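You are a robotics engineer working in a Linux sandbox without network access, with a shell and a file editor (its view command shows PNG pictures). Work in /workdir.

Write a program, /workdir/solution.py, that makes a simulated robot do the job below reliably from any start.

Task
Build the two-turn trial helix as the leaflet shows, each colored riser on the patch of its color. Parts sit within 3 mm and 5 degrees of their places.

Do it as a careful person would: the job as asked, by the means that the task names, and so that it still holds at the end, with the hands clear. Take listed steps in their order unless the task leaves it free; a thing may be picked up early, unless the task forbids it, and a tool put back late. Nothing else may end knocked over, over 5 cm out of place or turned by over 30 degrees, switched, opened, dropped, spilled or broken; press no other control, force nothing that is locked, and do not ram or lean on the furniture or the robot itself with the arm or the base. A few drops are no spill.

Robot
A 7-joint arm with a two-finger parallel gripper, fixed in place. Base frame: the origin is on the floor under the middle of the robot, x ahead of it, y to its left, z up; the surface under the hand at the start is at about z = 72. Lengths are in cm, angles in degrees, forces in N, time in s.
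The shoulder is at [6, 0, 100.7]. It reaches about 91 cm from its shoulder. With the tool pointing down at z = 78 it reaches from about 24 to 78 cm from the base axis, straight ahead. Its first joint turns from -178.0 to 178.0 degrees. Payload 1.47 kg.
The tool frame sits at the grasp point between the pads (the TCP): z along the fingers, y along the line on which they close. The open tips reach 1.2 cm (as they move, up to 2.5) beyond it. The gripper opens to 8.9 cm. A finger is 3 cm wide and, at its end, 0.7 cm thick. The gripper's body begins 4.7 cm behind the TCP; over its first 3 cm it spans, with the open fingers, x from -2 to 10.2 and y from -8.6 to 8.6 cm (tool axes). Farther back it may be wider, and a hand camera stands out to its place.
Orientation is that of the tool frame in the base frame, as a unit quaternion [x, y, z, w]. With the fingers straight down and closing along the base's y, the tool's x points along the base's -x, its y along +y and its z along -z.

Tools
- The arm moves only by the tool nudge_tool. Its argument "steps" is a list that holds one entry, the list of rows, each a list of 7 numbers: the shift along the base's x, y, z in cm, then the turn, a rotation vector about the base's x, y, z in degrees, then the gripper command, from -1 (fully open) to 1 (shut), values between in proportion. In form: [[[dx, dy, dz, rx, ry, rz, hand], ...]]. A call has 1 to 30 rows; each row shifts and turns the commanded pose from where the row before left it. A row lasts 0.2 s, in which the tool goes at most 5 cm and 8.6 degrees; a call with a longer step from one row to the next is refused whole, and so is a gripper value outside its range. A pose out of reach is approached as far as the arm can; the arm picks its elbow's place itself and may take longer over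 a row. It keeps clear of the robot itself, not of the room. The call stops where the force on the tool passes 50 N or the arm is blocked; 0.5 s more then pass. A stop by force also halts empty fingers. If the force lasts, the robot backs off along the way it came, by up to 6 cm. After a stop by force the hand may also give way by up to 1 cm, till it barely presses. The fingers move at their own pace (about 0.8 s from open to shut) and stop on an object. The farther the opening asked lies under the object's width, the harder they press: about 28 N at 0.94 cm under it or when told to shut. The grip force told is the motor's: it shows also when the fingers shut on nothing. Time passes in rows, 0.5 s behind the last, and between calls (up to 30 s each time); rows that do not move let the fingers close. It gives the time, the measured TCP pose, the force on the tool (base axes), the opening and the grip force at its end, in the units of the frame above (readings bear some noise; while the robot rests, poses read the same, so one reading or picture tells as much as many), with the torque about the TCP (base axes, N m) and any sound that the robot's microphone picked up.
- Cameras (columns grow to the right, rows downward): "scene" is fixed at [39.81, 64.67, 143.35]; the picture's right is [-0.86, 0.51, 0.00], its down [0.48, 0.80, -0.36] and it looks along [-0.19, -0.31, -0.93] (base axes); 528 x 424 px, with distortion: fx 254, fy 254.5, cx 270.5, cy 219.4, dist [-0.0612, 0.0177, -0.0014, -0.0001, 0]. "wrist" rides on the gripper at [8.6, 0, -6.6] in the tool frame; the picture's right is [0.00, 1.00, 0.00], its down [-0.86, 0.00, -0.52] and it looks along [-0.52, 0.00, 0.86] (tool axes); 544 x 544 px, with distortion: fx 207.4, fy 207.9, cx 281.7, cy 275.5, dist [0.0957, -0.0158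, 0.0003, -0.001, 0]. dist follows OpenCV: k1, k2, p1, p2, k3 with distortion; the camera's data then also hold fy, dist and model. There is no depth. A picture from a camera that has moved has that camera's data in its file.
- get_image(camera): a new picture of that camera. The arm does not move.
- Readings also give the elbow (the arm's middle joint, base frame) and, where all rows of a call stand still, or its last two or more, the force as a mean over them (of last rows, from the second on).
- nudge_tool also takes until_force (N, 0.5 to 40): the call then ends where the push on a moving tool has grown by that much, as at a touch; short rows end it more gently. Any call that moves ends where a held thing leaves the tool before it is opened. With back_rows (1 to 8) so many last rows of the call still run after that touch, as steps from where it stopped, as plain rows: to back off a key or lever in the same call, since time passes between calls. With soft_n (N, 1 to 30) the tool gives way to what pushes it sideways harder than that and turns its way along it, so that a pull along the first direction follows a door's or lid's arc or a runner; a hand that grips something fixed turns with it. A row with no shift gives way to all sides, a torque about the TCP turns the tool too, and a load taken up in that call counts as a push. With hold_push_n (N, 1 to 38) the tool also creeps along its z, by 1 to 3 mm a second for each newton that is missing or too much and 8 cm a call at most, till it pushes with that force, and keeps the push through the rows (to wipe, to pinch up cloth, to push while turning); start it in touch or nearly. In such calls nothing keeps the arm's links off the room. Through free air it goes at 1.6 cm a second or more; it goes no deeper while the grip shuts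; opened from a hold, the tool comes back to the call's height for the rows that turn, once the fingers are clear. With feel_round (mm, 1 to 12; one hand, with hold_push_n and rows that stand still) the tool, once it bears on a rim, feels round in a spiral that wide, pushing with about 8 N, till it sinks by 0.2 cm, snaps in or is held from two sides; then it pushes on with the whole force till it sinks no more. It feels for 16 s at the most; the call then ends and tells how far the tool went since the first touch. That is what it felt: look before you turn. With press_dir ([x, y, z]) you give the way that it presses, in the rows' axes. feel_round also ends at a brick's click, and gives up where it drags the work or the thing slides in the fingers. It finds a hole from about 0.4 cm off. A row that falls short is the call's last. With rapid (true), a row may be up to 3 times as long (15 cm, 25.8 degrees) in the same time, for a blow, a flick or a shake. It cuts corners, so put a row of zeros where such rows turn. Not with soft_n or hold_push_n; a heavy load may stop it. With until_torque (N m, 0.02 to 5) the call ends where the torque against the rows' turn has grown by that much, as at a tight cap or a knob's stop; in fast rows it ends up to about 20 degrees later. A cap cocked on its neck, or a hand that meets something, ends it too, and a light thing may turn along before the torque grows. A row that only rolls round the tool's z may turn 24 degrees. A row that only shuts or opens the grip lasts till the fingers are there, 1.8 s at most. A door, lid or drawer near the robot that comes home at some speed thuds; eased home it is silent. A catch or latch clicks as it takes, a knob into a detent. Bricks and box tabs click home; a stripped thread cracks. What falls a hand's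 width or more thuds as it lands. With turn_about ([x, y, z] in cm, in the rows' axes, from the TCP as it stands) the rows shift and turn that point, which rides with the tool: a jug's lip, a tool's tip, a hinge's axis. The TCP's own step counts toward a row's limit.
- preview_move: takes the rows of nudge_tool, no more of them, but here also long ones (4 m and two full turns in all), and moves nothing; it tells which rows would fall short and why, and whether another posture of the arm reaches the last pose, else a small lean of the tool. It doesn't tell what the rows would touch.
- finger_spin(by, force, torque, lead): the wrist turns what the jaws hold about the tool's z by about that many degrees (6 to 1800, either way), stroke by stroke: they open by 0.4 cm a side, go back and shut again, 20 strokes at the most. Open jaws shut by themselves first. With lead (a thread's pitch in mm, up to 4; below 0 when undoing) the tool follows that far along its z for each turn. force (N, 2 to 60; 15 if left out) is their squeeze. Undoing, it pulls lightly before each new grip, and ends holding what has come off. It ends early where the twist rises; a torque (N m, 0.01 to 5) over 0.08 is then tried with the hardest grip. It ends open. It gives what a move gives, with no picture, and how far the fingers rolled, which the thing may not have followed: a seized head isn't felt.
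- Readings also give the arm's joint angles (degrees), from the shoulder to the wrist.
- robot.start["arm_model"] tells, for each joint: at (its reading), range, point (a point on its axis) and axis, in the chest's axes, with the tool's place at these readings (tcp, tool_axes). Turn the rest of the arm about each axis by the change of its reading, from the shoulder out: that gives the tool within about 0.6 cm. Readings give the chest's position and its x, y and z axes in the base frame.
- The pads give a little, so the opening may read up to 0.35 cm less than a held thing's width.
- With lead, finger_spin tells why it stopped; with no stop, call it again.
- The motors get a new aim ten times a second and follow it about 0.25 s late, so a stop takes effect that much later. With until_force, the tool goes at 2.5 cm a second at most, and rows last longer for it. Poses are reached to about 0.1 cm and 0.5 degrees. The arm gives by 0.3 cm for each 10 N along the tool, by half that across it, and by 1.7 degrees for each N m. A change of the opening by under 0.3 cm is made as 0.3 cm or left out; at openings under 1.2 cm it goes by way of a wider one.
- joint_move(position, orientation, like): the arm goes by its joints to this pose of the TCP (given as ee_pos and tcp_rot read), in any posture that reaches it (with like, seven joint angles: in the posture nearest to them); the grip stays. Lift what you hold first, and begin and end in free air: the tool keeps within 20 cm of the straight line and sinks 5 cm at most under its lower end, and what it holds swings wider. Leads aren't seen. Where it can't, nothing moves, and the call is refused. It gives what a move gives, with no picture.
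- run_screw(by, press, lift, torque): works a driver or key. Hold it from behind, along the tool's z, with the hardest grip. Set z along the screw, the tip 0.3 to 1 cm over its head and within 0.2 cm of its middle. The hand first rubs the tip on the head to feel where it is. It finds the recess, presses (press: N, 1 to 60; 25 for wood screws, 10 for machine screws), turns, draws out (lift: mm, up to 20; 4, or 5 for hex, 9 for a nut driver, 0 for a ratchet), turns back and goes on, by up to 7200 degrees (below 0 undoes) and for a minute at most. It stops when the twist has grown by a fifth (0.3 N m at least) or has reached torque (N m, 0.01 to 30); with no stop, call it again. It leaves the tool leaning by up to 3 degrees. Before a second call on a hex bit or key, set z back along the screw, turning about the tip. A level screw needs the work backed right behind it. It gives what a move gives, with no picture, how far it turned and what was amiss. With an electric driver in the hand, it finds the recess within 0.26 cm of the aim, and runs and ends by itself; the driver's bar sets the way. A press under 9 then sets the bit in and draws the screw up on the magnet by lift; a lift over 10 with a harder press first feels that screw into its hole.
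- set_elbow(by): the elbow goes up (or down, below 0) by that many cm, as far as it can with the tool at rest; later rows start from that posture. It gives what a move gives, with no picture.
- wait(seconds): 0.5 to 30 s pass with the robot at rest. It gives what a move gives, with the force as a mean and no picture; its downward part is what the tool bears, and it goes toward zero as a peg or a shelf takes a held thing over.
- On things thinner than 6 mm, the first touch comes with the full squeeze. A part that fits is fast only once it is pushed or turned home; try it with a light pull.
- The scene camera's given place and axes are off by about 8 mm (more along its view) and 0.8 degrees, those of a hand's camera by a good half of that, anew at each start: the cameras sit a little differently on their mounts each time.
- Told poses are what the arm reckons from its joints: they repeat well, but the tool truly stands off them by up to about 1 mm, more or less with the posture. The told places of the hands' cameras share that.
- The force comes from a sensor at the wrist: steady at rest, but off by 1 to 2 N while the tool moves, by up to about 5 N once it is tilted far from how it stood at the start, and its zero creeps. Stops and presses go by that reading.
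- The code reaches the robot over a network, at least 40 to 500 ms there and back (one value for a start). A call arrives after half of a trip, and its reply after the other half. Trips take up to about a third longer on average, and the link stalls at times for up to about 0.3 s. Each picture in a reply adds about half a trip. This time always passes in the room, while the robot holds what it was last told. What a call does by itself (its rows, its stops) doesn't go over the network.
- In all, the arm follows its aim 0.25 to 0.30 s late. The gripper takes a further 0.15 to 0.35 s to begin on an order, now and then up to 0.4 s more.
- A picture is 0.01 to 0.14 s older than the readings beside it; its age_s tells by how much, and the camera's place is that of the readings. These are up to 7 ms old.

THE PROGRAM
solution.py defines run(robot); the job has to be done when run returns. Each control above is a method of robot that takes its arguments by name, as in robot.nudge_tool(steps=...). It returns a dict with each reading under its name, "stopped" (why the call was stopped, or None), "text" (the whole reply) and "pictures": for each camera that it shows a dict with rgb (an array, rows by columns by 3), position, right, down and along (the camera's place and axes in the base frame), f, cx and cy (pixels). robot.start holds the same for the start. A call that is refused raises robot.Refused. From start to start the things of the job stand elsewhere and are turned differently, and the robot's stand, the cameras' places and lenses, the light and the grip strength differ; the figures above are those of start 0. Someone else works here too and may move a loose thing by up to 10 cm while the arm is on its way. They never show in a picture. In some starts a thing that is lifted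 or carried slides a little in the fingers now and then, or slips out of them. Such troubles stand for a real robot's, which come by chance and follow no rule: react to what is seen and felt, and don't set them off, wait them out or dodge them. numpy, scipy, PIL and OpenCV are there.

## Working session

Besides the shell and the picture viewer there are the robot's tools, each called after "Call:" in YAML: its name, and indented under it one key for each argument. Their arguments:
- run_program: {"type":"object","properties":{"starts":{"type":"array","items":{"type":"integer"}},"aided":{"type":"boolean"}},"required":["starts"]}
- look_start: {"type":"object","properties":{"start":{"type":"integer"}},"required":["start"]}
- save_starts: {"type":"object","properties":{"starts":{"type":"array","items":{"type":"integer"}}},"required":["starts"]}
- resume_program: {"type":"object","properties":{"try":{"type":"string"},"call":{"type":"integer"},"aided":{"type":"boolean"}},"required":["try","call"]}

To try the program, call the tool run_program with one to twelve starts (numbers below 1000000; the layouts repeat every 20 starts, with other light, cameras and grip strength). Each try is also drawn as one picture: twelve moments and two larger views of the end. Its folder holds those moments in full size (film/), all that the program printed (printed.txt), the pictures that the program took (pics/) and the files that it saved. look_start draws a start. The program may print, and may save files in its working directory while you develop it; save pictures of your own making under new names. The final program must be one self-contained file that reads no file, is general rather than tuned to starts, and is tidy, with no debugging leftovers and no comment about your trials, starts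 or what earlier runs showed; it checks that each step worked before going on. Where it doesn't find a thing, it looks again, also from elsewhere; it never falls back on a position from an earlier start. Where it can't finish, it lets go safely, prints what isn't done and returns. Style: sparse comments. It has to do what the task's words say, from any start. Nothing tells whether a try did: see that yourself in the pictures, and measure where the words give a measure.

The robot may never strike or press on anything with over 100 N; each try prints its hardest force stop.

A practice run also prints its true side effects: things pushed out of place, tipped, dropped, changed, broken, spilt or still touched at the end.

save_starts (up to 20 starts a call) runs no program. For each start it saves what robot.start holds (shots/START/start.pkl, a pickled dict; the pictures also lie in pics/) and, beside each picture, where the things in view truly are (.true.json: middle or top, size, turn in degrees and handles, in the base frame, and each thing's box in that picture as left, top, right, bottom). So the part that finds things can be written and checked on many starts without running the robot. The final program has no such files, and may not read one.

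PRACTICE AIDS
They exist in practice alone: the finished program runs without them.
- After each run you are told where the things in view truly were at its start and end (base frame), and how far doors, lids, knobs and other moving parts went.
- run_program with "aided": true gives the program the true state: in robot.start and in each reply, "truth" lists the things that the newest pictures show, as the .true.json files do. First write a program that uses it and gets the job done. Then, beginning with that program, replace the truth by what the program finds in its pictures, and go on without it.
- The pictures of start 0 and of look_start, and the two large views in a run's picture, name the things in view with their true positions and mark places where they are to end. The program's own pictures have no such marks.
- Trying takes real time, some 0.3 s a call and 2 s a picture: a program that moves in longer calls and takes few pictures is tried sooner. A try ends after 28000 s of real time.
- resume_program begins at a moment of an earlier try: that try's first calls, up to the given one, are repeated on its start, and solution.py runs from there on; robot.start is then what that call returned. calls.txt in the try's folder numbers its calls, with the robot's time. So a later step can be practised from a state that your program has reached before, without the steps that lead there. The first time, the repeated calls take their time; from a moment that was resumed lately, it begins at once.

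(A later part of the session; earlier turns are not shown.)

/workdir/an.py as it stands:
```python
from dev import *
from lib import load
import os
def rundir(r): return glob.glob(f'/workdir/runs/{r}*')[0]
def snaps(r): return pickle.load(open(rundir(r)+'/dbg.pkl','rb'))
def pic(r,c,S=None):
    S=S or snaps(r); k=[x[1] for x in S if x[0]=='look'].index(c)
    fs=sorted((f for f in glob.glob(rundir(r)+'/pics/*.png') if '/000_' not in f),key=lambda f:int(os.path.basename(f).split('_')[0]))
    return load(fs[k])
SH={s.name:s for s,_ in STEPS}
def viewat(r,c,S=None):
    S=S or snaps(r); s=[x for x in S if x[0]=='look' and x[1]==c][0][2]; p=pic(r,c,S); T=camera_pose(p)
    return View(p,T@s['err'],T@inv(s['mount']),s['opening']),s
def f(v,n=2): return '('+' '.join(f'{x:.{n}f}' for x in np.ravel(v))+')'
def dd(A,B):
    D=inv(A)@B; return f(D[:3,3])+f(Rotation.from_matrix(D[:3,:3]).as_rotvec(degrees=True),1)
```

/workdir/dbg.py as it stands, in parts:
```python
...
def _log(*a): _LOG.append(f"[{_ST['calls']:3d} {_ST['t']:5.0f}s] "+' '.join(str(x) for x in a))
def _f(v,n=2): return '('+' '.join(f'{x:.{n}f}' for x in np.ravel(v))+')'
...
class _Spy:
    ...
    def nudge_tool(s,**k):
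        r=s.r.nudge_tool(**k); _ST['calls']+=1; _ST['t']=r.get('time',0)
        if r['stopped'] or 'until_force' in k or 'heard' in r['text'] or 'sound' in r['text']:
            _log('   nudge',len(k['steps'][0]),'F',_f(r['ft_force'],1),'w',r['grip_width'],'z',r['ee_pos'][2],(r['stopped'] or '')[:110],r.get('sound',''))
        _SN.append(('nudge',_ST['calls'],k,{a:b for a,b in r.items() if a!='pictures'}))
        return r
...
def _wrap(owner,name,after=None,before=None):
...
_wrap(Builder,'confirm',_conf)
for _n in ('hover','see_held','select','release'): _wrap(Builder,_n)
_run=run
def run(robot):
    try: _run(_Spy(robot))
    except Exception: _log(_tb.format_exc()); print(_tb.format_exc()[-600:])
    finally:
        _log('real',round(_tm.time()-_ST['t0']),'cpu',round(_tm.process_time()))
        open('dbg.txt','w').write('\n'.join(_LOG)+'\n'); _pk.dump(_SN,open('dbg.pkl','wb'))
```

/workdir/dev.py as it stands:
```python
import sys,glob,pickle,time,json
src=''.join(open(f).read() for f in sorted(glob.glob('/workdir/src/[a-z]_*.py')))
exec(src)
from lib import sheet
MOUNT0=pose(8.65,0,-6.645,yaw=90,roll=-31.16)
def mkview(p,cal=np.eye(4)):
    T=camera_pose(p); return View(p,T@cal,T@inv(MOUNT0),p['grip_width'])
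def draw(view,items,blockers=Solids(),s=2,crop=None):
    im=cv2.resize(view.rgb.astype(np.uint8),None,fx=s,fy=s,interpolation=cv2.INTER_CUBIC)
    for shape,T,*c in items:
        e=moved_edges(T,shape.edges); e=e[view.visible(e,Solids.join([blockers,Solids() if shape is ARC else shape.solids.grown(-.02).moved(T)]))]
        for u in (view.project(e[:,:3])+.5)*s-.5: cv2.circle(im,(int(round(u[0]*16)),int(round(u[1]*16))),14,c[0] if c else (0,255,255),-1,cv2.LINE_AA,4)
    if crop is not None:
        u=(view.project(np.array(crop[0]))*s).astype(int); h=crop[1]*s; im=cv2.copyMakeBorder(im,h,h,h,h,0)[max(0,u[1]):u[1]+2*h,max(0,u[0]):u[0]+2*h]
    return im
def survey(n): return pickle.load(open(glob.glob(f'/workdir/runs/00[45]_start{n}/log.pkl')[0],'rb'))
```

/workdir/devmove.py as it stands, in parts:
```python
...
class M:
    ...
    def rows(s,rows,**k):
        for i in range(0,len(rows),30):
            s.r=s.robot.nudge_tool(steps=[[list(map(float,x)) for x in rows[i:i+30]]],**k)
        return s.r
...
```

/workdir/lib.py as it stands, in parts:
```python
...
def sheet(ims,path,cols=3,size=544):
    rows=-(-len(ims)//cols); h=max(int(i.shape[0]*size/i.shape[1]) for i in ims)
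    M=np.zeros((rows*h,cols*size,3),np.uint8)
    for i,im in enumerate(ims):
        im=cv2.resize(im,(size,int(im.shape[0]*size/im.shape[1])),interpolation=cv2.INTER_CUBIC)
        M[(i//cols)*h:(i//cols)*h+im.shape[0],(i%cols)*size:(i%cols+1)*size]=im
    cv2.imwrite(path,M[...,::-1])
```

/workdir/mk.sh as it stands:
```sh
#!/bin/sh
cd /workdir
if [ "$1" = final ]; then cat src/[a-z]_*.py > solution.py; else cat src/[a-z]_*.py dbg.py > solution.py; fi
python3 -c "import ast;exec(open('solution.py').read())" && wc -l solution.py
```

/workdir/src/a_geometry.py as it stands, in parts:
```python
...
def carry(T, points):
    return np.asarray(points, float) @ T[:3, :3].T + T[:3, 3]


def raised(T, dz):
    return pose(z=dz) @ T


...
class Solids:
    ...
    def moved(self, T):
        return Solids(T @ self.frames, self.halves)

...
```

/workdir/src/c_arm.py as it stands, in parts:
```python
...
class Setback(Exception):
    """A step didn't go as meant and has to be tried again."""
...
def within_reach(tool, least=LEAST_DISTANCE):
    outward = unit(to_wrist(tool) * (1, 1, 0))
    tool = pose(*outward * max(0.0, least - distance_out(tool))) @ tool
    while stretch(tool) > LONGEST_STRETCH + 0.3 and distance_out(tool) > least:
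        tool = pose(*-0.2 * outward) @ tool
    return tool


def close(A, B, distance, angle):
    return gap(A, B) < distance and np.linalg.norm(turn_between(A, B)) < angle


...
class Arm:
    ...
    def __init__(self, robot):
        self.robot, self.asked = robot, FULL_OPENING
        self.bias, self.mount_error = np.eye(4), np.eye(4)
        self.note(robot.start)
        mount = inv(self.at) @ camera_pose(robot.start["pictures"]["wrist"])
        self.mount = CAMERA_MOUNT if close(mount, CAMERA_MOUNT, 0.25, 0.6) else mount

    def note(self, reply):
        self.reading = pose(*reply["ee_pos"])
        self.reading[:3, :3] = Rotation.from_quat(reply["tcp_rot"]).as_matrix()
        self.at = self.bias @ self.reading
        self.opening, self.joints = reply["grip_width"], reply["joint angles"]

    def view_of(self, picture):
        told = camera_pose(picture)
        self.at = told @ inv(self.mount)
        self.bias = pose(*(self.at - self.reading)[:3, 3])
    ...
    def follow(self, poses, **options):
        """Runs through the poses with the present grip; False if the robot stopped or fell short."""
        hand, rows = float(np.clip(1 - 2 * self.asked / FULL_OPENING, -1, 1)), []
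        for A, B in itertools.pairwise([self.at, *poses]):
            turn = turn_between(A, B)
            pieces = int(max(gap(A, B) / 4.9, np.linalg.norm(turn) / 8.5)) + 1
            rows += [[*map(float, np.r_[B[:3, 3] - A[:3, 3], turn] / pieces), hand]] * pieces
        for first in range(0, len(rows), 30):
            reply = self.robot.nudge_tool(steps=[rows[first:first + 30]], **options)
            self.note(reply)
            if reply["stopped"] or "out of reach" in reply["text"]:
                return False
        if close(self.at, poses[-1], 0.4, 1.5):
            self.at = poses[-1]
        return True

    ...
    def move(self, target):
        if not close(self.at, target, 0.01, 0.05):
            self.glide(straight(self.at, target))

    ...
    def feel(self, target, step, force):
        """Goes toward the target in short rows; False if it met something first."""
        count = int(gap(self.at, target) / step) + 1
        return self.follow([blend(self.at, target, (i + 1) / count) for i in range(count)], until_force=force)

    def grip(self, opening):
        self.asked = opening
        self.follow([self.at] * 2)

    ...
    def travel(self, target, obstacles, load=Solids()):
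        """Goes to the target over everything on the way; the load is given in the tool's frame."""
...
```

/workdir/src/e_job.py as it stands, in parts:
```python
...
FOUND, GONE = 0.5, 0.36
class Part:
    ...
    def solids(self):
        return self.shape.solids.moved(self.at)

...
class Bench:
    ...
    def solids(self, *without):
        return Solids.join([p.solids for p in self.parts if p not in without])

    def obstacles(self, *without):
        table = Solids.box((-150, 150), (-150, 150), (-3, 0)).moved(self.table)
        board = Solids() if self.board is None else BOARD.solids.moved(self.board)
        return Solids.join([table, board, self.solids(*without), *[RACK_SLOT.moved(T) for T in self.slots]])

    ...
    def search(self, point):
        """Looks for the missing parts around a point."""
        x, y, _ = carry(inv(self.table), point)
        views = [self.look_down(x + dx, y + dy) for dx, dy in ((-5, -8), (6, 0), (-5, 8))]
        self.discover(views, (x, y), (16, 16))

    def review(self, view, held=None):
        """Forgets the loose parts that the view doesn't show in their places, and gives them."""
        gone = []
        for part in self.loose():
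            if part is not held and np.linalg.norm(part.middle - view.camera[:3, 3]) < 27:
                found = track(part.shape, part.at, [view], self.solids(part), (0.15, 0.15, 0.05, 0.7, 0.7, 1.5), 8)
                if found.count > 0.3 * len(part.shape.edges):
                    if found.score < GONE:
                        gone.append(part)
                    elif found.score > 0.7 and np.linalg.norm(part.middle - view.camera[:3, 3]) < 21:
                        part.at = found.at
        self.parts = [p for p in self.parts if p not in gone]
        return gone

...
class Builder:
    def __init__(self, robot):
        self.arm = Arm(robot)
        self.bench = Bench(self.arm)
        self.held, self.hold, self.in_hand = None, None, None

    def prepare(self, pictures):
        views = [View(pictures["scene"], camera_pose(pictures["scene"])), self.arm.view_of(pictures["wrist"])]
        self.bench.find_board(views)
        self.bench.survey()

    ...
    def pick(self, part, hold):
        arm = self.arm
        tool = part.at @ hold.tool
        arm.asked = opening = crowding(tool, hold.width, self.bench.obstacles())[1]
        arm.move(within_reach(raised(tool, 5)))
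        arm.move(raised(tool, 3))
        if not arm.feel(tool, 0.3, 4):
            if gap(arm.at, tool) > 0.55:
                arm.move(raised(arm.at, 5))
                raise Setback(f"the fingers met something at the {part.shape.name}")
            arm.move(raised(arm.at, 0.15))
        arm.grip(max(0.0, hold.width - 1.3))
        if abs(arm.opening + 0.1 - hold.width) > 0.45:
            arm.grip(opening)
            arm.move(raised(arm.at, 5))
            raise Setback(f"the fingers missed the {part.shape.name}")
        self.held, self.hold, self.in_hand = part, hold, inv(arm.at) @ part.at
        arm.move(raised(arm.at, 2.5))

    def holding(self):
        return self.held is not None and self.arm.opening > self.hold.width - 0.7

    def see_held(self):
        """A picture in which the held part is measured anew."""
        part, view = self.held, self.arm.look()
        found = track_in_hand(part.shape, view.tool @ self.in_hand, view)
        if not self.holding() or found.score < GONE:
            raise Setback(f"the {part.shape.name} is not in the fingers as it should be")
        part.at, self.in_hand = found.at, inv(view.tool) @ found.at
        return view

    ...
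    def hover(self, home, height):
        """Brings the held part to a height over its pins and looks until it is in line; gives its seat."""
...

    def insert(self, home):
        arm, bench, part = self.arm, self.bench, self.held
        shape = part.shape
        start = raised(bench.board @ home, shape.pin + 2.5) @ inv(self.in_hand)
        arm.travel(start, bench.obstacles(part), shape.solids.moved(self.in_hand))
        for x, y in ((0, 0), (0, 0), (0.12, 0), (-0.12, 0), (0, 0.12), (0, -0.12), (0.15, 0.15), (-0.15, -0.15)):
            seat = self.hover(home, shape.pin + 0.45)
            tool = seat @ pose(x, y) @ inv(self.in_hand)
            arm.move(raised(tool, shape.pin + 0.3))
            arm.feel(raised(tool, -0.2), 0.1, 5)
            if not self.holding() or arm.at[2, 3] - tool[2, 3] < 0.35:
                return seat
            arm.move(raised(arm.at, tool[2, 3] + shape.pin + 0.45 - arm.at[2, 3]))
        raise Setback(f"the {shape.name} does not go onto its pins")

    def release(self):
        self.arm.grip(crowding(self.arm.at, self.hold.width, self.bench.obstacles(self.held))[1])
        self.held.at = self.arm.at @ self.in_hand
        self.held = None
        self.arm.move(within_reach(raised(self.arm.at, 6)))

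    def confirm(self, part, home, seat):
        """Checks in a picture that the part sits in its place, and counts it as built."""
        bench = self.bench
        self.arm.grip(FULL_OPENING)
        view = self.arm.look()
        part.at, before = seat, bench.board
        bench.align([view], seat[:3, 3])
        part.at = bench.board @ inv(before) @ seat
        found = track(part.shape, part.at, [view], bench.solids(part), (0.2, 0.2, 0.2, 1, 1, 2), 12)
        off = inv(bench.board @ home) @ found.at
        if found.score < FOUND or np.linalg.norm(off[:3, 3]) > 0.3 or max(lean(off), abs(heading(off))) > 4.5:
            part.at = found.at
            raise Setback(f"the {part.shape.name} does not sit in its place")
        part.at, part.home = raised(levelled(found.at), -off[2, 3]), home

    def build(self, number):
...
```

View /workdir/v/scenes6.png

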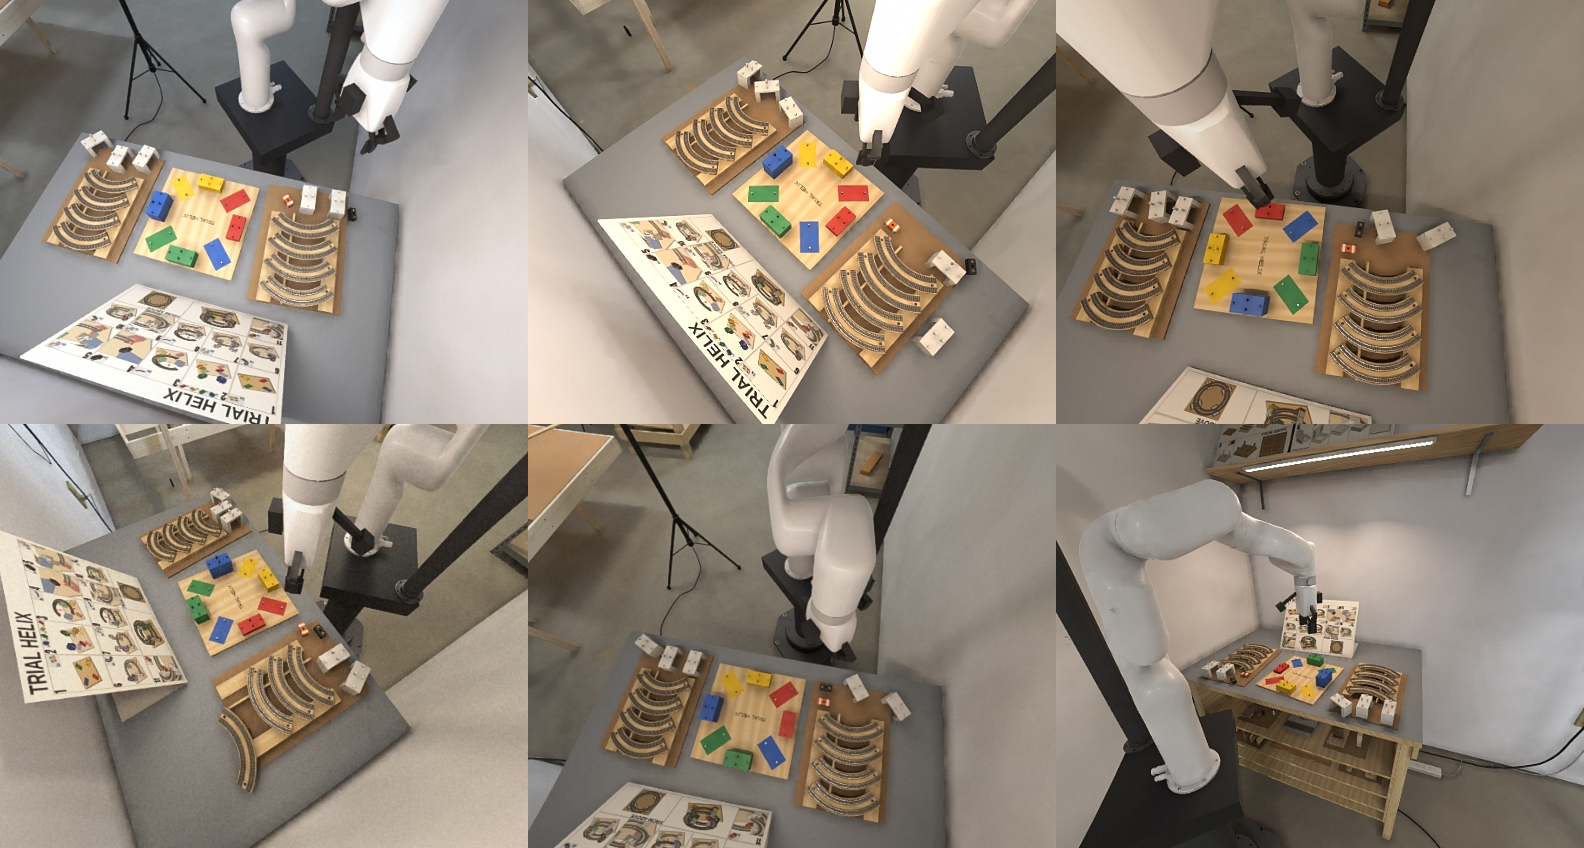

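```bash
cd /workdir && cat t_plan.py; export OMP_NUM_THREADS=1 OPENBLAS_NUM_THREADS=1; (python3 t_plan.py 0 1 2 3 4 5 6 7 8 9 > p0.txt 2>&1 &) ; timeout 560 python3 t_plan.py 10 11 12 13 14 15 16 17 18 19 > p1.txt 2>&1; sleep 5; cat p0.txt p1.txt | cut -c1-200
```

```text
from dev import *
cals=pickle.load(open('cals.pkl','rb'))
out={}
for n in map(int,sys.argv[1:]):
    L=survey(n); cal,B=cals[n]; V=[mkview(p,cal) for p in L]
    b=Bench(None); b.board=levelled(B); b.set_table(b.board); it=iter(V); b.look_down=lambda *a:next(it)
    t0=time.time(); b.survey(); t1=time.time()
    out[n]=(b.board,[(p.shape.name,p.at) for p in b.parts],b.slots)
    J=Builder.__new__(Builder); J.bench=b; txt=[]
    miss=[s.name for s in dict(STEPS) if b.missing(s)]
    for k,(shape,home) in enumerate(STEPS):
        if not b.loose(shape): txt.append('--'); continue
        p=J.select(k); plan=choose_hold(shape,p.at,b.board@home,b.obstacles(p))
        txt.append(shape.name[:2]+('%.1f'%plan[0] if plan else 'XXX')); p.at=b.board@home; p.home=home
    print(n,round(heading(b.table)),miss,len(b.slots),round(t1-t0),round(time.time()-t1),' '.join(txt),flush=True)
pickle.dump(out,open(f'det{sys.argv[1]}.pkl','wb'))
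0 45 [] 8 11 27 re0.7 ye0.7 gr0.3 bl0.1 ro1.9 ro2.1 ro0.1 fe2.3 ar0.1 ro2.1 ar0.1 ar0.1 ar0.1 ro2.1 ro0.1 ro3.9 ar0.1 ro0.1 tr1.4
1 48 [] 8 10 33 re0.7 ye0.8 gr0.4 bl0.1 ro2.0 ro2.1 ro2.2 fe1.4 ar0.1 ro2.1 ar0.1 ar0.1 ar2.6 ro2.8 ro0.1 ro2.6 ar0.1 ro0.1 tr1.3
2 46 [] 8 12 29 re0.7 ye0.7 gr0.3 bl0.1 ro1.7 ro3.6 ro1.8 fe1.4 ar0.0 ro1.9 ar0.1 ar0.1 ar0.1 ro0.2 ro2.3 ro2.6 ar0.1 ro0.1 tr1.3
3 45 [] 8 10 32 re0.7 ye0.7 gr0.4 bl0.0 ro2.1 ro0.1 ro2.2 fe1.9 ar0.1 ro2.8 ar0.1 ar0.1 ar0.1 ro2.1 ro0.1 ro2.7 ar4.1 ro5.1 tr3.2
4 46 [] 8 9 30 re0.6 ye0.7 gr0.3 bl0.1 ro2.1 ro2.2 ro2.1 fe2.4 ar0.1 ro2.1 ar0.1 ar0.1 ar0.1 ro2.1 ro0.1 ro3.5 ar0.1 ro3.9 tr1.3
5 48 [] 8 9 31 re0.7 ye0.7 gr0.4 bl0.1 ro2.5 ro1.5 ro2.5 fe1.4 ar0.1 ro2.0 ar0.1 ar0.1 ar0.1 ro0.1 ro2.4 ro2.7 ar0.1 ro0.1 tr1.3
6 46 [] 8 11 31 re0.6 ye0.7 gr0.3 bl0.1 ro1.6 ro1.9 ro2.0 fe1.4 ar0.1 ro0.1 ar0.1 ar0.1 ar0.1 ro3.2 ro3.7 ro2.1 ar0.1 ro0.0 tr2.5
7 43 [] 8 17 29 re0.8 ye0.6 gr0.4 bl0.1 ro1.9 ro2.1 ro3.3 fe1.4 ar0.1 ro4.3 ar0.1 ar0.1 ar0.1 ro2.3 ro0.1 ro2.3 ar0.1 ro2.6 tr1.3
8 46 [] 8 10 25 re0.7 ye0.6 gr0.4 bl0.1 ro2.3 ro2.6 ro2.0 fe1.4 ar0.1 ro0.1 ar0.1 ar0.1 ar0.1 ro2.1 ro2.0 ro2.4 ar0.1 ro0.2 tr1.3
9 47 [] 8 9 31 re0.7 ye0.6 gr0.2 bl0.1 ro1.8 ro4.0 ro3.2 fe1.3 ar0.1 ro3.2 ar0.1 ar0.1 ar0.1 ro0.1 ro8.2 ro13.4 ar0.1 roXXX tr1.9
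10 45 [] 8 11 26 re0.7 ye0.7 gr0.3 bl0.1 ro1.9 ro2.5 ro2.1 fe1.7 ar0.1 ro2.0 ar0.1 ar0.1 ar0.1 ro0.1 ro2.5 ro5.2 ar0.1 ro5.3 tr1.3
11 45 [] 8 9 28 re0.7 ye0.7 gr0.4 bl0.1 ro3.4 ro1.9 ro2.1 fe1.4 ar0.1 ro0.1 ar0.1 ar0.1 ar0.1 ro2.2 ro3.1 ro0.1 arXXX ro4.1 tr2.7
12 48 [] 8 8 28 re0.7 ye0.7 gr0.3 bl0.1 ro1.7 ro1.7 ro2.0 fe1.4 ar0.0 ro2.3 ar0.1 ar0.1 ar0.1 ro2.4 ro0.1 ro2.8 ar0.1 ro2.6 tr1.3
13 43 [] 7 9 32 re0.7 ye0.7 gr0.3 bl0.1 ro2.2 ro1.9 ro2.0 fe1.4 ar0.1 ro0.1 ar0.1 ar0.1 ar2.3 ro2.1 ro3.0 ro1.8 ar0.1 ro0.1 tr1.3
14 44 [] 8 13 30 re0.9 ye0.6 gr0.3 bl0.1 ro1.8 ro2.6 ro2.6 fe2.3 ar0.1 ro1.9 ar0.1 ar0.1 ar0.1 ro0.2 ro2.6 ro2.3 ar0.1 ro0.1 tr2.6
15 47 [] 8 11 26 re0.7 ye0.7 gr0.3 bl0.0 ro3.5 ro1.8 ro2.0 fe1.3 ar0.1 ro1.9 ar0.1 ar0.1 ar0.7 ro2.0 ro0.1 ro2.0 ar0.1 ro0.1 tr1.3
16 45 [] 8 10 22 re0.7 ye0.7 gr0.7 bl0.1 ro2.4 ro0.1 ro2.5 fe1.3 ar0.1 ro2.1 ar0.1 ar0.1 ar0.1 ro4.7 ro6.1 ro10.1 ar0.1 roXXX tr1.3
17 38 [] 8 17 25 re1.4 ye0.7 gr0.4 bl0.0 ro1.8 ro1.9 ro2.0 fe2.9 ar0.1 ro3.2 ar0.1 ar0.1 ar0.1 ro4.8 ro2.2 ro0.2 ar0.1 ro3.5 tr1.4
18 47 [] 8 13 37 re1.2 ye0.7 gr0.3 bl0.1 ro1.8 ro1.8 ro0.1 fe1.4 ar0.0 ro2.2 ar0.1 ar0.1 ar0.1 ro3.0 ro2.6 ro3.4 ar0.1 ro0.1 tr1.3
19 44 [] 8 12 31 re0.7 ye0.7 gr0.3 bl0.0 ro3.4 ro2.0 ro0.2 fe2.8 ar0.1 ro2.1 ar0.1 ar0.1 ar0.1 ro0.1 ro2.0 ro2.0 ar0.1 ro0.1 tr3.2
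```

```bash
cd /workdir && python3 - <<'E'
p='src/c_arm.py'; s=open(p).read()
s=s.replace('''        self.robot, self.asked = robot, FULL_OPENING
''','''        self.robot, self.asked, self.gripped = robot, FULL_OPENING, None
''')
s=s.replace('''        self.opening, self.joints = reply["grip_width"], reply["joint angles"]
''','''        self.opening, self.joints = reply["grip_width"], reply["joint angles"]
        if self.gripped and self.opening < self.gripped - 0.6:
            self.gripped = None
            raise Setback("the part has slipped out of the fingers")
''')
s=s.replace('''    def grip(self, opening):
        self.asked = opening
''','''    def feel_round(self):
        self.follow([self.at] * 3, hold_push_n=8, feel_round=3, press_dir=[0, 0, -1])

    def grip(self, opening):
        self.asked, self.gripped = opening, None
''')
s=s.replace('''        if close(self.at, poses[-1], 0.4, 1.5):
            self.at = poses[-1]
''','''        if close(self.at, poses[-1], 0.4, 1.5) and "feel_round" not in options:
            self.at = poses[-1]
''')
open(p,'w').write(s)

p='src/e_job.py'; s=open(p).read()
s=s.replace('''        self.held, self.hold, self.in_hand = part, hold, inv(arm.at) @ part.at
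        arm.move(raised(arm.at, 2.5))

    def holding(self):
        return self.held is not None and self.arm.opening > self.hold.width - 0.7
''','''        self.held, self.hold, self.in_hand = part, hold, inv(arm.at) @ part.at
        self.origin, arm.gripped = arm.at, arm.opening
        arm.move(raised(arm.at, 2.5))

    @property
    def load(self):
        return self.held.shape.solids.moved(self.in_hand)
''')
s=s.replace("if not self.holding() or found.score < GONE:","if found.score < GONE:")
s=s.replace("self.held, self.hold, self.in_hand = None, None, None","self.held = self.hold = self.in_hand = self.origin = None")
a=s.index('    def insert'); b=s.index('    def release')
s=s[:a]+'''    def insert(self, home):
        arm, bench, part = self.arm, self.bench, self.held
        pin = part.shape.pin
        arm.travel(raised(bench.board @ home, pin + 2.5) @ inv(self.in_hand), bench.obstacles(part), self.load)
        for _ in range(3):
            seat = self.hover(home, pin + 0.45)
            tool = seat @ inv(self.in_hand)
            arm.move(raised(tool, pin + 0.3))
            arm.feel(raised(tool, -0.2), 0.1, 5)
            if arm.at[2, 3] - tool[2, 3] > 0.25:
                arm.feel_round()
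            self.see_held()
            if carry(inv(seat) @ part.at, part.shape.holes)[:, 2].sum() - part.shape.holes[:, 2].sum() < 0.45:
                return seat
            arm.move(raised(arm.at, tool[2, 3] + pin + 0.7 - arm.at[2, 3]))
        raise Setback(f"the {part.shape.name} does not go onto its pins")

    def put_back(self):
        arm = self.arm
        arm.move(within_reach(raised(arm.at, 2)))
        arm.travel(raised(self.origin, 3), self.bench.obstacles(self.held), self.load)
        arm.feel(raised(self.origin, -0.3), 0.2, 4)
        self.release()

    def recover(self):
        """Frees the hand after a setback and finds a part that has slipped out."""
        if self.arm.gripped:
            with contextlib.suppress(Setback):
                self.put_back()
        if self.held and not self.arm.gripped:
            part, self.held = self.held, None
            self.bench.parts.remove(part)
            self.arm.move(within_reach(raised(self.arm.at, 4)))
            self.bench.search(carry(self.arm.at, self.in_hand[:3, 3]))

'''+s[b:]
a=s.index('def run(robot)')
s=s[:a]+'''def run(robot):
    builder = Builder(robot)
    builder.prepare(robot.start["pictures"])
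    for number in range(len(STEPS)):
        for _ in range(5):
            try:
                builder.recover()
                builder.build(number)
                break
            except Setback as setback:
                print(f"step {number + 1}: {setback}")
        else:
            return
'''
open(p,'w').write(s)
p='dbg.py'; s=open(p).read()
s=s.replace("or 'until_force' in k or","or 'feel_round' in k or")
s=s.replace("for _n in ('hover','see_held','select','release')","_wrap(Builder,'put_back',None,lambda s:_log('  put back'))\n_wrap(Bench,'search',None,lambda s,p:_log('  search',_f(p,1)))\nfor _n in ('hover','see_held','select','release','recover')")
s=s.replace("(r['stopped'] or '')[:110]","(r['stopped'] or '').replace('the force on the tool changed by as much as was asked','touch').split('; the comm')[0][:110]")
open(p,'w').write(s)
E
./mk.sh
```

```text
1345 solution.py
```

Call:
run_program:
  starts: [0,1,2]
  aided: true

```text
start 0: the program ran to its end; ended at 947 s after 509 calls; force stops 0; side effects: none; picture: runs/012_start0/film.png
truly, at the start (base frame, cm): helix baseboard middle [42.8, 31.0, 72.8], turned -45.0 degrees; red riser middle [34.7, 39.1, 74.3], turned 45.0 degrees; yellow riser middle [34.7, 22.9, 74.8], turned -45.0 degrees; green riser middle [51.4, 39.4, 75.4], turned -45.0 degrees; blue riser middle [50.9, 22.8, 75.9], turned 45.0 degrees; arch riser middle [6.0, 48.1, 75.5], turned 50.0 degrees; arch riser middle [12.5, 42.6, 75.5], turned 50.0 degrees; arch riser middle [48.7, 5.0, 75.5], turned 39.0 degrees; arch riser middle [55.9, 0.7, 75.5], turned 45.0 degrees; arch riser middle [60.8, -9.6, 75.2], turned -166.0 degrees; roadbed arc middle [17.9, 48.9, 74.2], turned -40.0 degrees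; roadbed arc middle [61.7, 6.6, 74.2], turned -45.0 degrees; roadbed arc middle [21.8, 53.5, 74.2], turned -40.0 degrees; roadbed arc middle [66.0, 10.9, 74.2], turned -45.0 degrees; roadbed arc middle [25.8, 58.2, 74.2], turned -40.0 degrees; roadbed arc middle [70.3, 15.2, 74.2], turned -45.0 degrees
truly, at the end (base frame, cm): helix baseboard middle [42.8, 30.8, 72.8], turned -45.0 degrees; red riser middle [30.8, 30.9, 74.3], turned 0.0 degrees; yellow riser middle [42.7, 18.8, 74.8], turned 90.0 degrees; green riser middle [54.8, 30.7, 75.4], turned -1.0 degrees; blue riser middle [42.9, 42.8, 75.9], turned 90.0 degrees; arch riser middle [42.9, 42.9, 80.5], turned 90.0 degrees; arch riser middle [54.8, 30.7, 79.4], turned -1.0 degrees; arch riser middle [42.7, 18.8, 78.3], turned 89.0 degrees; arch riser middle [30.8, 31.0, 81.6], turned 0.0 degrees; arch riser middle [30.8, 31.0, 77.2], turned 180.0 degrees; roadbed arc middle [35.4, 38.4, 78.6], turned 44.0 degrees; roadbed arc middle [50.2, 23.4, 80.8], turned -135.0 degrees; roadbed arc middle [50.3, 38.2, 77.5], turned -45.0 degrees; roadbed arc middle [35.3, 23.5, 79.7], turned 134.0 degrees; roadbed arc middle [35.5, 38.4, 83.0], turned 44.0 degrees; roadbed arc middle [50.2, 23.3, 76.4], turned -136.0 degrees
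step 1: the red riser does not sit in its place

start 1: the program ran to its end; ended at 986 s after 563 calls; force stops 0; side effects: none; picture: runs/012_start1/film.png
truly, at the start (base frame, cm): helix baseboard middle [38.6, 33.8, 72.8], turned -42.0 degrees; red riser middle [30.0, 41.5, 74.3], turned 48.0 degrees; yellow riser middle [30.9, 25.2, 74.8], turned -42.0 degrees; green riser middle [46.6, 42.7, 75.4], turned -42.0 degrees; blue riser middle [47.2, 26.1, 75.9], turned 48.0 degrees; arch riser middle [3.7, 48.7, 75.2], turned -133.0 degrees; arch riser middle [9.9, 46.7, 75.5], turned 45.0 degrees; arch riser middle [45.5, 10.4, 75.5], turned 42.0 degrees; arch riser middle [51.2, 4.1, 75.5], turned 42.0 degrees; arch riser middle [56.9, -2.2, 75.5], turned 42.0 degrees; roadbed arc middle [15.7, 52.5, 74.2], turned -45.0 degrees; roadbed arc middle [57.3, 9.6, 74.2], turned -48.0 degrees; roadbed arc middle [20.1, 56.9, 74.2], turned -45.0 degrees; roadbed arc middle [61.9, 13.7, 74.2], turned -48.0 degrees; roadbed arc middle [24.4, 61.2, 74.2], turned -45.0 degrees; roadbed arc middle [66.4, 17.8, 74.2], turned -48.0 degrees
truly, at the end (base frame, cm): helix baseboard middle [38.6, 33.8, 72.8], turned -42.0 degrees; red riser middle [26.6, 33.1, 74.3], turned 3.0 degrees; yellow riser middle [39.3, 21.9, 74.8], turned 93.0 degrees; green riser middle [50.6, 34.5, 75.4], turned 3.0 degrees; blue riser middle [37.9, 45.8, 75.9], turned 93.0 degrees; arch riser middle [39.3, 21.9, 78.3], turned 93.0 degrees; arch riser middle [50.6, 34.5, 79.4], turned 3.0 degrees; arch riser middle [26.6, 33.2, 81.6], turned 3.0 degrees; arch riser middle [38.0, 45.8, 80.5], turned 93.0 degrees; arch riser middle [26.6, 33.2, 77.2], turned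 3.0 degrees; roadbed arc middle [46.5, 26.9, 80.8], turned -132.0 degrees; roadbed arc middle [31.6, 26.0, 75.3], turned 139.0 degrees; roadbed arc middle [30.8, 40.9, 83.0], turned 48.0 degrees; roadbed arc middle [45.6, 41.6, 77.5], turned -42.0 degrees; roadbed arc middle [45.6, 41.7, 81.9], turned -42.0 degrees; roadbed arc middle [31.6, 26.0, 79.7], turned 138.0 degrees
step 1: the red riser does not sit in its place
step 8: the feeder terminal could not be seen well
step 9: the fingers met something at the arch riser
step 9: the arch riser is no longer in its place

start 2: the program ran to its end; ended at 1003 s after 627 calls; force stops 0; side effects: none; picture: runs/012_start2/film.png
truly, at the start (base frame, cm): helix baseboard middle [43.9, 30.3, 72.8], turned -44.0 degrees; red riser middle [35.6, 38.3, 74.3], turned 46.0 degrees; yellow riser middle [36.0, 22.0, 74.8], turned -44.0 degrees; green riser middle [52.2, 39.0, 75.4], turned -44.0 degrees; blue riser middle [52.2, 22.4, 75.9], turned 46.0 degrees; arch riser middle [2.9, 55.0, 75.2], turned 22.0 degrees; arch riser middle [9.7, 42.5, 75.2], turned -121.0 degrees; arch riser middle [49.8, 6.7, 75.5], turned 45.0 degrees; arch riser middle [57.9, -2.2, 75.5], turned -148.0 degrees; arch riser middle [63.9, -8.5, 75.2], turned -8.0 degrees; roadbed arc middle [19.3, 49.0, 74.2], turned -45.0 degrees; roadbed arc middle [61.7, 6.6, 74.2], turned -45.0 degrees; roadbed arc middle [23.6, 53.3, 74.2], turned -45.0 degrees; roadbed arc middle [66.0, 10.9, 74.2], turned -45.0 degrees; roadbed arc middle [27.9, 57.6, 74.2], turned -45.0 degrees; roadbed arc middle [70.3, 15.2, 74.2], turned -45.0 degrees
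truly, at the end (base frame, cm): helix baseboard middle [43.7, 29.5, 72.8], turned -44.0 degrees; red riser middle [31.6, 29.3, 74.3], turned 1.0 degrees; yellow riser middle [43.9, 17.5, 74.8], turned 91.0 degrees; green riser middle [55.7, 29.8, 75.4], turned 1.0 degrees; arch riser middle [43.5, 41.6, 80.5], turned 91.0 degrees; arch riser middle [31.6, 29.3, 77.2], turned -179.0 degrees; arch riser middle [55.7, 29.8, 79.4], turned 1.0 degrees; arch riser middle [44.0, 17.6, 78.3], turned -89.0 degrees; arch riser middle [51.3, 12.5, 76.1], turned -6.0 degrees; roadbed arc middle [36.4, 22.0, 75.3], turned 136.0 degrees; roadbed arc middle [61.8, 6.6, 74.2], turned -46.0 degrees; roadbed arc middle [51.3, 22.3, 80.8], turned -134.0 degrees; roadbed arc middle [51.0, 37.2, 81.9], turned -44.0 degrees; roadbed arc middle [36.4, 22.0, 79.7], turned 136.0 degrees; roadbed arc middle [36.1, 36.8, 78.6], turned 46.0 degrees; roadbed arc middle [51.3, 22.3, 76.4], turned -134.0 degrees
step 9: the part has slipped out of the fingers
step 9: the part has slipped out of the fingers
step 17: no loose arch riser was found
step 17: no loose arch riser was found
step 17: no loose arch riser was found
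step 17: no loose arch riser was found
step 17: no loose arch riser was found
```

```bash
cd /workdir && cat > lg.sh <<'E'
#!/bin/sh
# condensed log
grep -v "align True\|seat vs\|in hand 0.[789]\|picked w" /workdir/runs/$1/dbg.txt | sed 's/roadbed //; s/stopped in row/row/; s/ *nudge//; s/  */ /g' | cut -c1-${2:-170}
E
chmod +x lg.sh; ./lg.sh 012_start0
```

```text
[ 14 35s] calibrate True (-0.12 -0.29 0.41)(-0.1 0.1 0.2) board (42.78 31.15 72.93)
[ 43 76s] discover: missing []
[ 43 76s] === step 0 red riser
[ 47 97s] inspect moved (-0.11 0.01 -0.11)(-1.5 -0.7 -0.4) lean 0.2 at (34.6 39.3 72.9) hold 0.6 (-0.0 0.0 0.5) tilt 0 w 4.0
[ 60 119s] 13 F (0.1 -0.1 0.4) w 4.0 z 75.79 row 13: touch 
[ 61 119s] inserted (0.01 0.02 -0.04)(-0.2 0.1 0.0)
[ 65 125s] !!! confirm the red riser does not sit in its place
[ 65 125s] === step 0 red riser
[ 68 128s] inspect moved (-0.06 -0.03 0.16)(1.7 4.2 -1.5) lean 4.9 at (31.2 31.3 73.2) hold 0.6 (-0.0 0.0 0.5) tilt 0 w 4.0
[ 81 148s] 13 F (0.3 -0.4 0.4) w 4.03 z 76.1 row 13: touch 
[ 82 148s] inserted (-0.07 0.01 -0.05)(0.0 0.4 -0.1)
[ 86 153s] confirm (-0.01 -0.02 -0.02)(-0.0 -0.0 -0.2) 0.91/70
[ 86 153s] === step 1 yellow riser
[ 89 158s] inspect moved (0.02 -0.09 -0.01)(-0.1 0.0 -0.0) lean 0.4 at (34.6 23.1 72.9) hold 0.6 (1.2 0.0 0.7) tilt 0 w 4.0
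[102 183s] 13 F (0.1 -0.6 0.5) w 4.0 z 76.09 row 13: touch 
[103 183s] inserted (0.02 -0.03 0.04)(-0.2 0.3 0.1)
[107 189s] confirm (0.07 -0.03 -0.03)(-0.0 -0.2 0.1) 0.91/73
[107 189s] === step 2 green riser
[113 201s] inspect moved (0.05 -0.07 -0.10)(0.2 -0.3 -0.9) lean 0.1 at (51.3 39.6 72.9) hold 0.0 (0.0 0.0 1.8) tilt 0 w 4.0
[127 223s] inserted (0.06 -0.00 -0.06)(-0.0 -0.2 0.1)
[131 228s] confirm (0.04 -0.02 -0.07)(0.0 -0.1 0.1) 0.91/82
[131 228s] === step 3 blue riser
[134 233s] inspect moved (0.00 -0.03 -0.05)(0.1 -0.1 -0.2) lean 0.1 at (50.9 23.0 72.9) hold 0.0 (-0.0 0.0 2.9) tilt 0 w 4.0
[148 256s] 13 F (-0.3 -0.8 0.1) w 4.0 z 78.87 row 9: touch 
[149 258s] 3 F (0.0 -1.1 1.3) w 4.0 z 78.16 row 3: it sank and bears again, or is held from two sides 
[150 258s] inserted (-0.20 0.04 -0.10)(0.1 0.1 0.1)
[154 264s] confirm (-0.13 0.01 -0.07)(-0.0 -0.1 0.1) 0.93/86
[154 264s] === step 4 arc
[158 280s] inspect moved (-0.05 -0.01 0.04)(-0.5 0.5 -0.1) lean 0.3 at (75.7 20.8 73.2) hold 1.2 (-0.1 -0.3 0.4) tilt 16 w 4.1
[174 312s] inserted (-0.03 0.01 -0.01)(-0.0 0.2 -0.2)
[178 318s] confirm (0.02 0.06 -0.02)(0.1 0.1 -0.1) 0.92/155
[178 318s] === step 5 arc
[182 330s] inspect moved (-0.06 0.02 0.05)(-0.6 0.3 0.3) lean 0.4 at (71.3 16.4 73.2) hold 0.0 (-0.1 -0.0 0.4) tilt 0 w 4.1
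[195 355s] inserted (-0.00 0.04 -0.04)(0.1 0.2 0.3)
[199 360s] confirm (0.03 0.02 0.01)(0.1 0.1 0.6) 0.91/160
[199 360s] === step 6 arc
[203 373s] inspect moved (-0.12 0.01 -0.04)(-0.1 1.4 0.1) lean 0.2 at (22.7 54.8 73.2) hold 0.0 (-0.1 -0.0 0.4) tilt 0 w 4.1
[216 396s] 20 F (0.5 -0.8 -0.4) w 4.0 z 80.62 row 8: touch 
[217 415s] 3 F (-1.9 2.7 4.7) w 4.03 z 79.29 
[218 415s] inserted (-0.13 -0.30 0.03)(0.2 1.2 -0.9)
[222 421s] confirm (-0.08 -0.07 -0.00)(0.1 0.1 0.0) 0.92/151
[222 421s] === step 7 feeder terminal
[226 433s] inspect moved (-0.07 0.08 -0.14)(-0.8 0.4 -0.1) lean 20.7 at (3.1 52.7 72.2) hold 1.6 (0.0 -1.2 0.8) tilt 0 w 3.8
[236 454s] in hand 0.60/93 (0.04 0.14 -0.18)(-2.6 0.2 -0.4)
[238 456s] in hand 0.64/94 (-0.01 0.03 0.00)(3.5 0.3 -0.2)
[240 459s] in hand 0.62/83 (-0.01 -0.12 0.08)(-2.7 0.2 -0.2)
[242 464s] 20 F (0.7 -0.1 0.3) w 3.8 z 78.86 row 8: touch 
[243 468s] 3 F (0.2 -0.8 1.2) w 3.8 z 77.5 row 3: it sank and bears again, or is held from two sides 
[244 468s] in hand 0.65/81 (0.01 -0.36 0.24)(-1.0 -0.1 0.0)
[244 468s] inserted (0.00 -0.20 0.12)(-1.0 0.1 -0.1)
[248 474s] confirm (0.01 0.02 -0.05)(-0.1 -0.0 0.4) 0.81/107
[248 474s] === step 8 arch riser
[254 485s] inspect moved (-0.10 0.03 -0.01)(0.6 -0.1 0.1) lean 5.3 at (61.1 -9.3 72.4) hold 0.0 (0.0 0.0 2.6) tilt 0 w 4.0
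[269 513s] 13 F (0.9 -0.4 0.6) w 3.96 z 79.34 row 13: touch 
[270 513s] inserted (-0.00 -0.05 0.02)(-0.0 -0.2 0.2)
[274 518s] confirm (0.03 -0.03 0.01)(0.0 -0.4 0.2) 0.95/86
[274 518s] === step 9 arc
[277 525s] inspect moved (0.04 0.03 -0.00)(0.0 0.6 -0.0) lean 0.2 at (18.8 50.2 73.2) hold 0.0 (-0.1 0.0 0.4) tilt 0 w 4.1
[292 551s] inserted (-0.04 -0.05 -0.03)(-0.1 0.2 0.0)
[296 557s] confirm (-0.03 0.04 -0.04)(0.0 0.2 -0.4) 0.92/153
[296 557s] === step 10 arch riser
[301 565s] inspect moved (0.02 0.01 -0.07)(-0.2 -0.5 -0.1) lean 0.6 at (48.6 5.2 72.6) hold 0.0 (0.0 0.0 2.6) tilt 0 w 4.0
[316 589s] inserted (-0.02 0.04 -0.06)(0.0 -0.2 0.2)
[320 594s] confirm (0.07 0.05 -0.08)(-0.1 -0.3 0.5) 0.96/86
[320 594s] === step 11 arch riser
[325 602s] inspect moved (-0.02 -0.06 -0.05)(-0.4 -0.0 -0.1) lean 0.1 at (12.4 42.7 72.6) hold 0.0 (-0.0 0.0 2.6) tilt 0 w 4.0
[342 630s] inserted (-0.02 0.02 -0.04)(0.1 0.2 -0.1)
[346 636s] confirm (-0.06 -0.01 -0.09)(0.2 0.0 0.0) 0.95/86
[346 636s] === step 12 arch riser
[351 645s] inspect moved (-0.07 -0.08 0.01)(-0.8 0.4 -0.1) lean 0.6 at (5.9 48.1 72.6) hold 0.0 (-0.0 0.0 2.6) tilt 0 w 4.0
[366 670s] inserted (0.03 -0.07 -0.01)(0.1 -0.1 0.1)
[370 676s] confirm (-0.09 0.01 -0.08)(-0.0 0.0 0.4) 0.90/86
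[370 676s] === step 13 arc
[374 691s] inspect moved (0.06 -0.02 0.03)(-0.1 0.3 0.2) lean 0.5 at (67.1 12.2 73.3) hold 0.0 (-0.1 0.0 0.4) tilt 0 w 4.1
[390 722s] inserted (0.00 0.00 -0.07)(-0.1 0.2 -0.0)
[394 728s] confirm (0.05 0.07 -0.02)(0.1 0.3 -0.0) 0.93/161
[394 728s] === step 14 arc
[397 735s] inspect moved (-0.06 -0.04 -0.01)(0.1 0.4 -0.1) lean 0.2 at (62.7 7.8 73.2) hold 0.0 (-0.1 -0.0 0.4) tilt 0 w 4.1
[412 762s] inserted (-0.05 -0.06 -0.02)(0.1 0.2 0.1)
[416 768s] confirm (0.01 0.00 -0.04)(0.1 -0.1 0.8) 0.88/155
[416 768s] === step 15 arc
[421 780s] inspect moved (-0.02 0.03 -0.01)(-0.3 0.4 -0.2) lean 0.2 at (30.5 64.1 73.3) hold 0.0 (-0.1 -0.0 0.4) tilt 0 w 4.1
[435 806s] inserted (0.03 -0.03 0.02)(0.1 0.3 -0.2)
[439 811s] confirm (-0.01 -0.01 -0.02)(0.0 0.2 -0.1) 0.88/156
[439 811s] === step 16 arch riser
[442 818s] inspect moved (0.04 0.02 0.06)(0.4 0.5 -0.1) lean 0.5 at (55.8 0.9 72.6) hold 0.0 (-0.0 0.0 2.6) tilt 0 w 4.0
[458 846s] 13 F (0.6 -0.4 0.3) w 3.96 z 83.76 row 13: touch 
[459 846s] inserted (-0.03 -0.01 -0.07)(0.1 0.2 -0.1)
[463 852s] confirm (-0.00 -0.03 -0.07)(0.0 0.3 0.4) 0.84/86
[463 852s] === step 17 arc
[466 857s] inspect moved (0.05 -0.02 -0.03)(-0.0 0.4 0.3) lean 0.3 at (26.7 59.5 73.2) hold 0.0 (-0.1 0.0 0.4) tilt 0 w 4.1
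[481 884s] inserted (-0.02 -0.02 -0.01)(-0.1 0.2 -0.2)
[485 889s] confirm (-0.00 0.03 -0.04)(0.1 0.2 -0.2) 0.88/161
[485 889s] === step 18 track bumper
[488 895s] inspect moved (0.00 -0.04 -0.07)(-1.0 -0.1 -0.1) lean 0.2 at (17.3 39.5 72.6) hold 1.2 (0.0 1.2 0.5) tilt 0 w 3.8
[503 922s] 20 F (0.0 -1.2 0.3) w 3.8 z 87.38 row 9: touch 
[504 940s] 3 F (2.5 -3.6 7.2) w 3.8 z 86.08 
[505 940s] in hand 0.68/117 (-0.00 0.05 -0.02)(0.6 -0.0 0.0)
[505 940s] inserted (0.06 -0.01 -0.09)(0.7 0.4 0.5)
[509 946s] confirm (0.08 0.04 -0.09)(-0.0 0.1 0.4) 0.85/96
[509 946s] real 959 cpu 75
```

View /workdir/runs/012_start0/film.png

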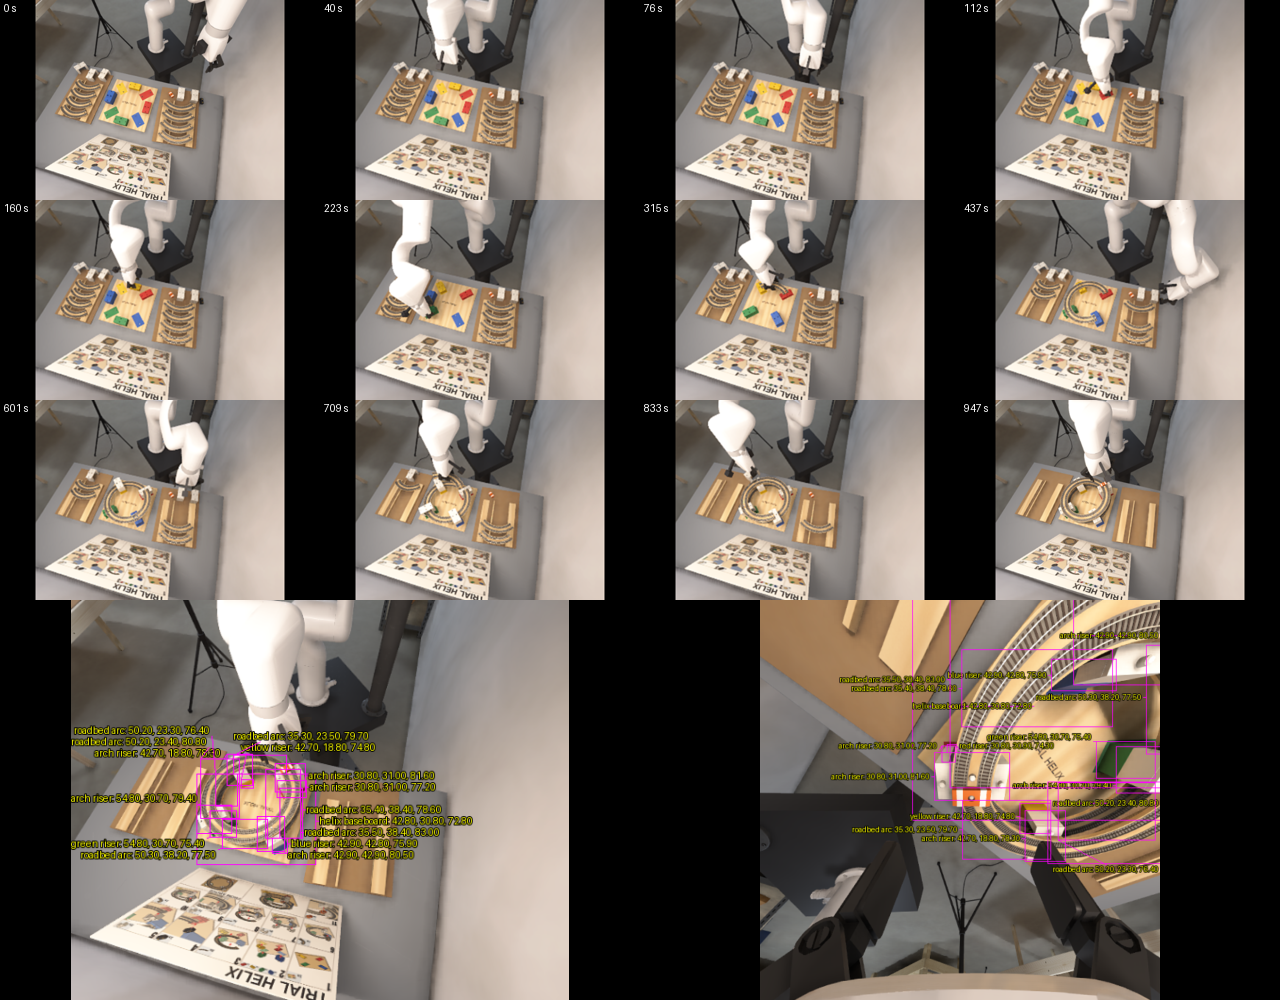

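```bash
cd /workdir && cat > sv.py <<'E'
# sv.py run calls... : sheet of looks with model overlay
from an import *
r=sys.argv[1]; S=snaps(r); ims=[]
for c in sys.argv[2:]:
    over=c.endswith('o'); c=int(c.rstrip('o')); v,s=viewat(r,c,S)
    items=[(SH[n],(v.tool@s['in_hand'] if h else at)) for n,at,home,h in s['parts']] if over else []
    im=draw(v,items,s=2); cv2.putText(im,str(c),(10,50),0,1.6,(255,255,0),3); ims.append(im)
sheet(ims,'v/sv.png',min(3,len(ims)),min(800,1650//min(3,len(ims))))
E
cat > calls.py <<'E'
from an import *
S=snaps(sys.argv[1]); a,b=map(int,sys.argv[2:4])
for x in S:
    if a<=x[1]<=b:
        if x[0]=='look': print(x[1],'look'); continue
        r=x[3]; rows=np.array(x[2]['steps'][0]) if x[0]=='nudge' else np.zeros((0,7))
        print(x[1],x[0][:5],len(rows),f(rows[:,:6].sum(0),1),'->',r['time'],f(r['ee_pos']),'w',r['grip_width'],r['finger_force'],'F',f(r['ft_force'],1),(r['stopped'] or '')[:60],r.get('the tool went since the first touch',''),[v for k,v in r.items() if 'sound' in k or 'hear' in k])
E
python3 calls.py 012_start0 56 66; python3 sv.py 012_start0 58 61 65
```

```text
56 look
57 nudge 4 (0.0 -0.1 -2.1 -0.4 -0.4 0.1) -> 113.8 (30.94 31.14 77.09) w 4.0 27.7 F (0.1 -0.2 -0.2)   []
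58 look
59 nudge 2 (-0.0 -0.0 -0.2 0.2 0.1 0.1) -> 115.5 (30.89 31.03 76.94) w 4.0 28.3 F (0.1 -0.2 0.0)   []
60 nudge 13 (0.0 0.0 -1.3 0.0 0.0 0.0) -> 119.2 (30.86 31.08 75.79) w 4.0 28.3 F (0.1 -0.1 0.4) stopped in row 13: the force on the tool changed by as much   []
61 look
62 nudge 2 (0.0 0.0 0.0 0.0 0.0 0.0) -> 121.3 (30.87 31.08 75.78) w 5.11 0.0 F (0.4 -0.3 0.1)   []
63 nudge 4 (0.0 0.0 6.0 0.0 0.0 0.0) -> 122.9 (30.83 31.04 81.77) w 5.11 0.0 F (0.0 -0.6 -0.2)   []
64 nudge 2 (0.0 0.0 0.0 0.0 0.0 0.0) -> 124.7 (30.83 31.05 81.78) w 8.87 0.0 F (0.2 -0.6 -0.1)   []
65 look
66 nudge 2 (0.0 0.0 0.1 0.0 0.0 0.0) -> 126.5 (30.85 31.07 81.89) w 8.87 0.1 F (0.2 -0.3 -0.1)   []
```

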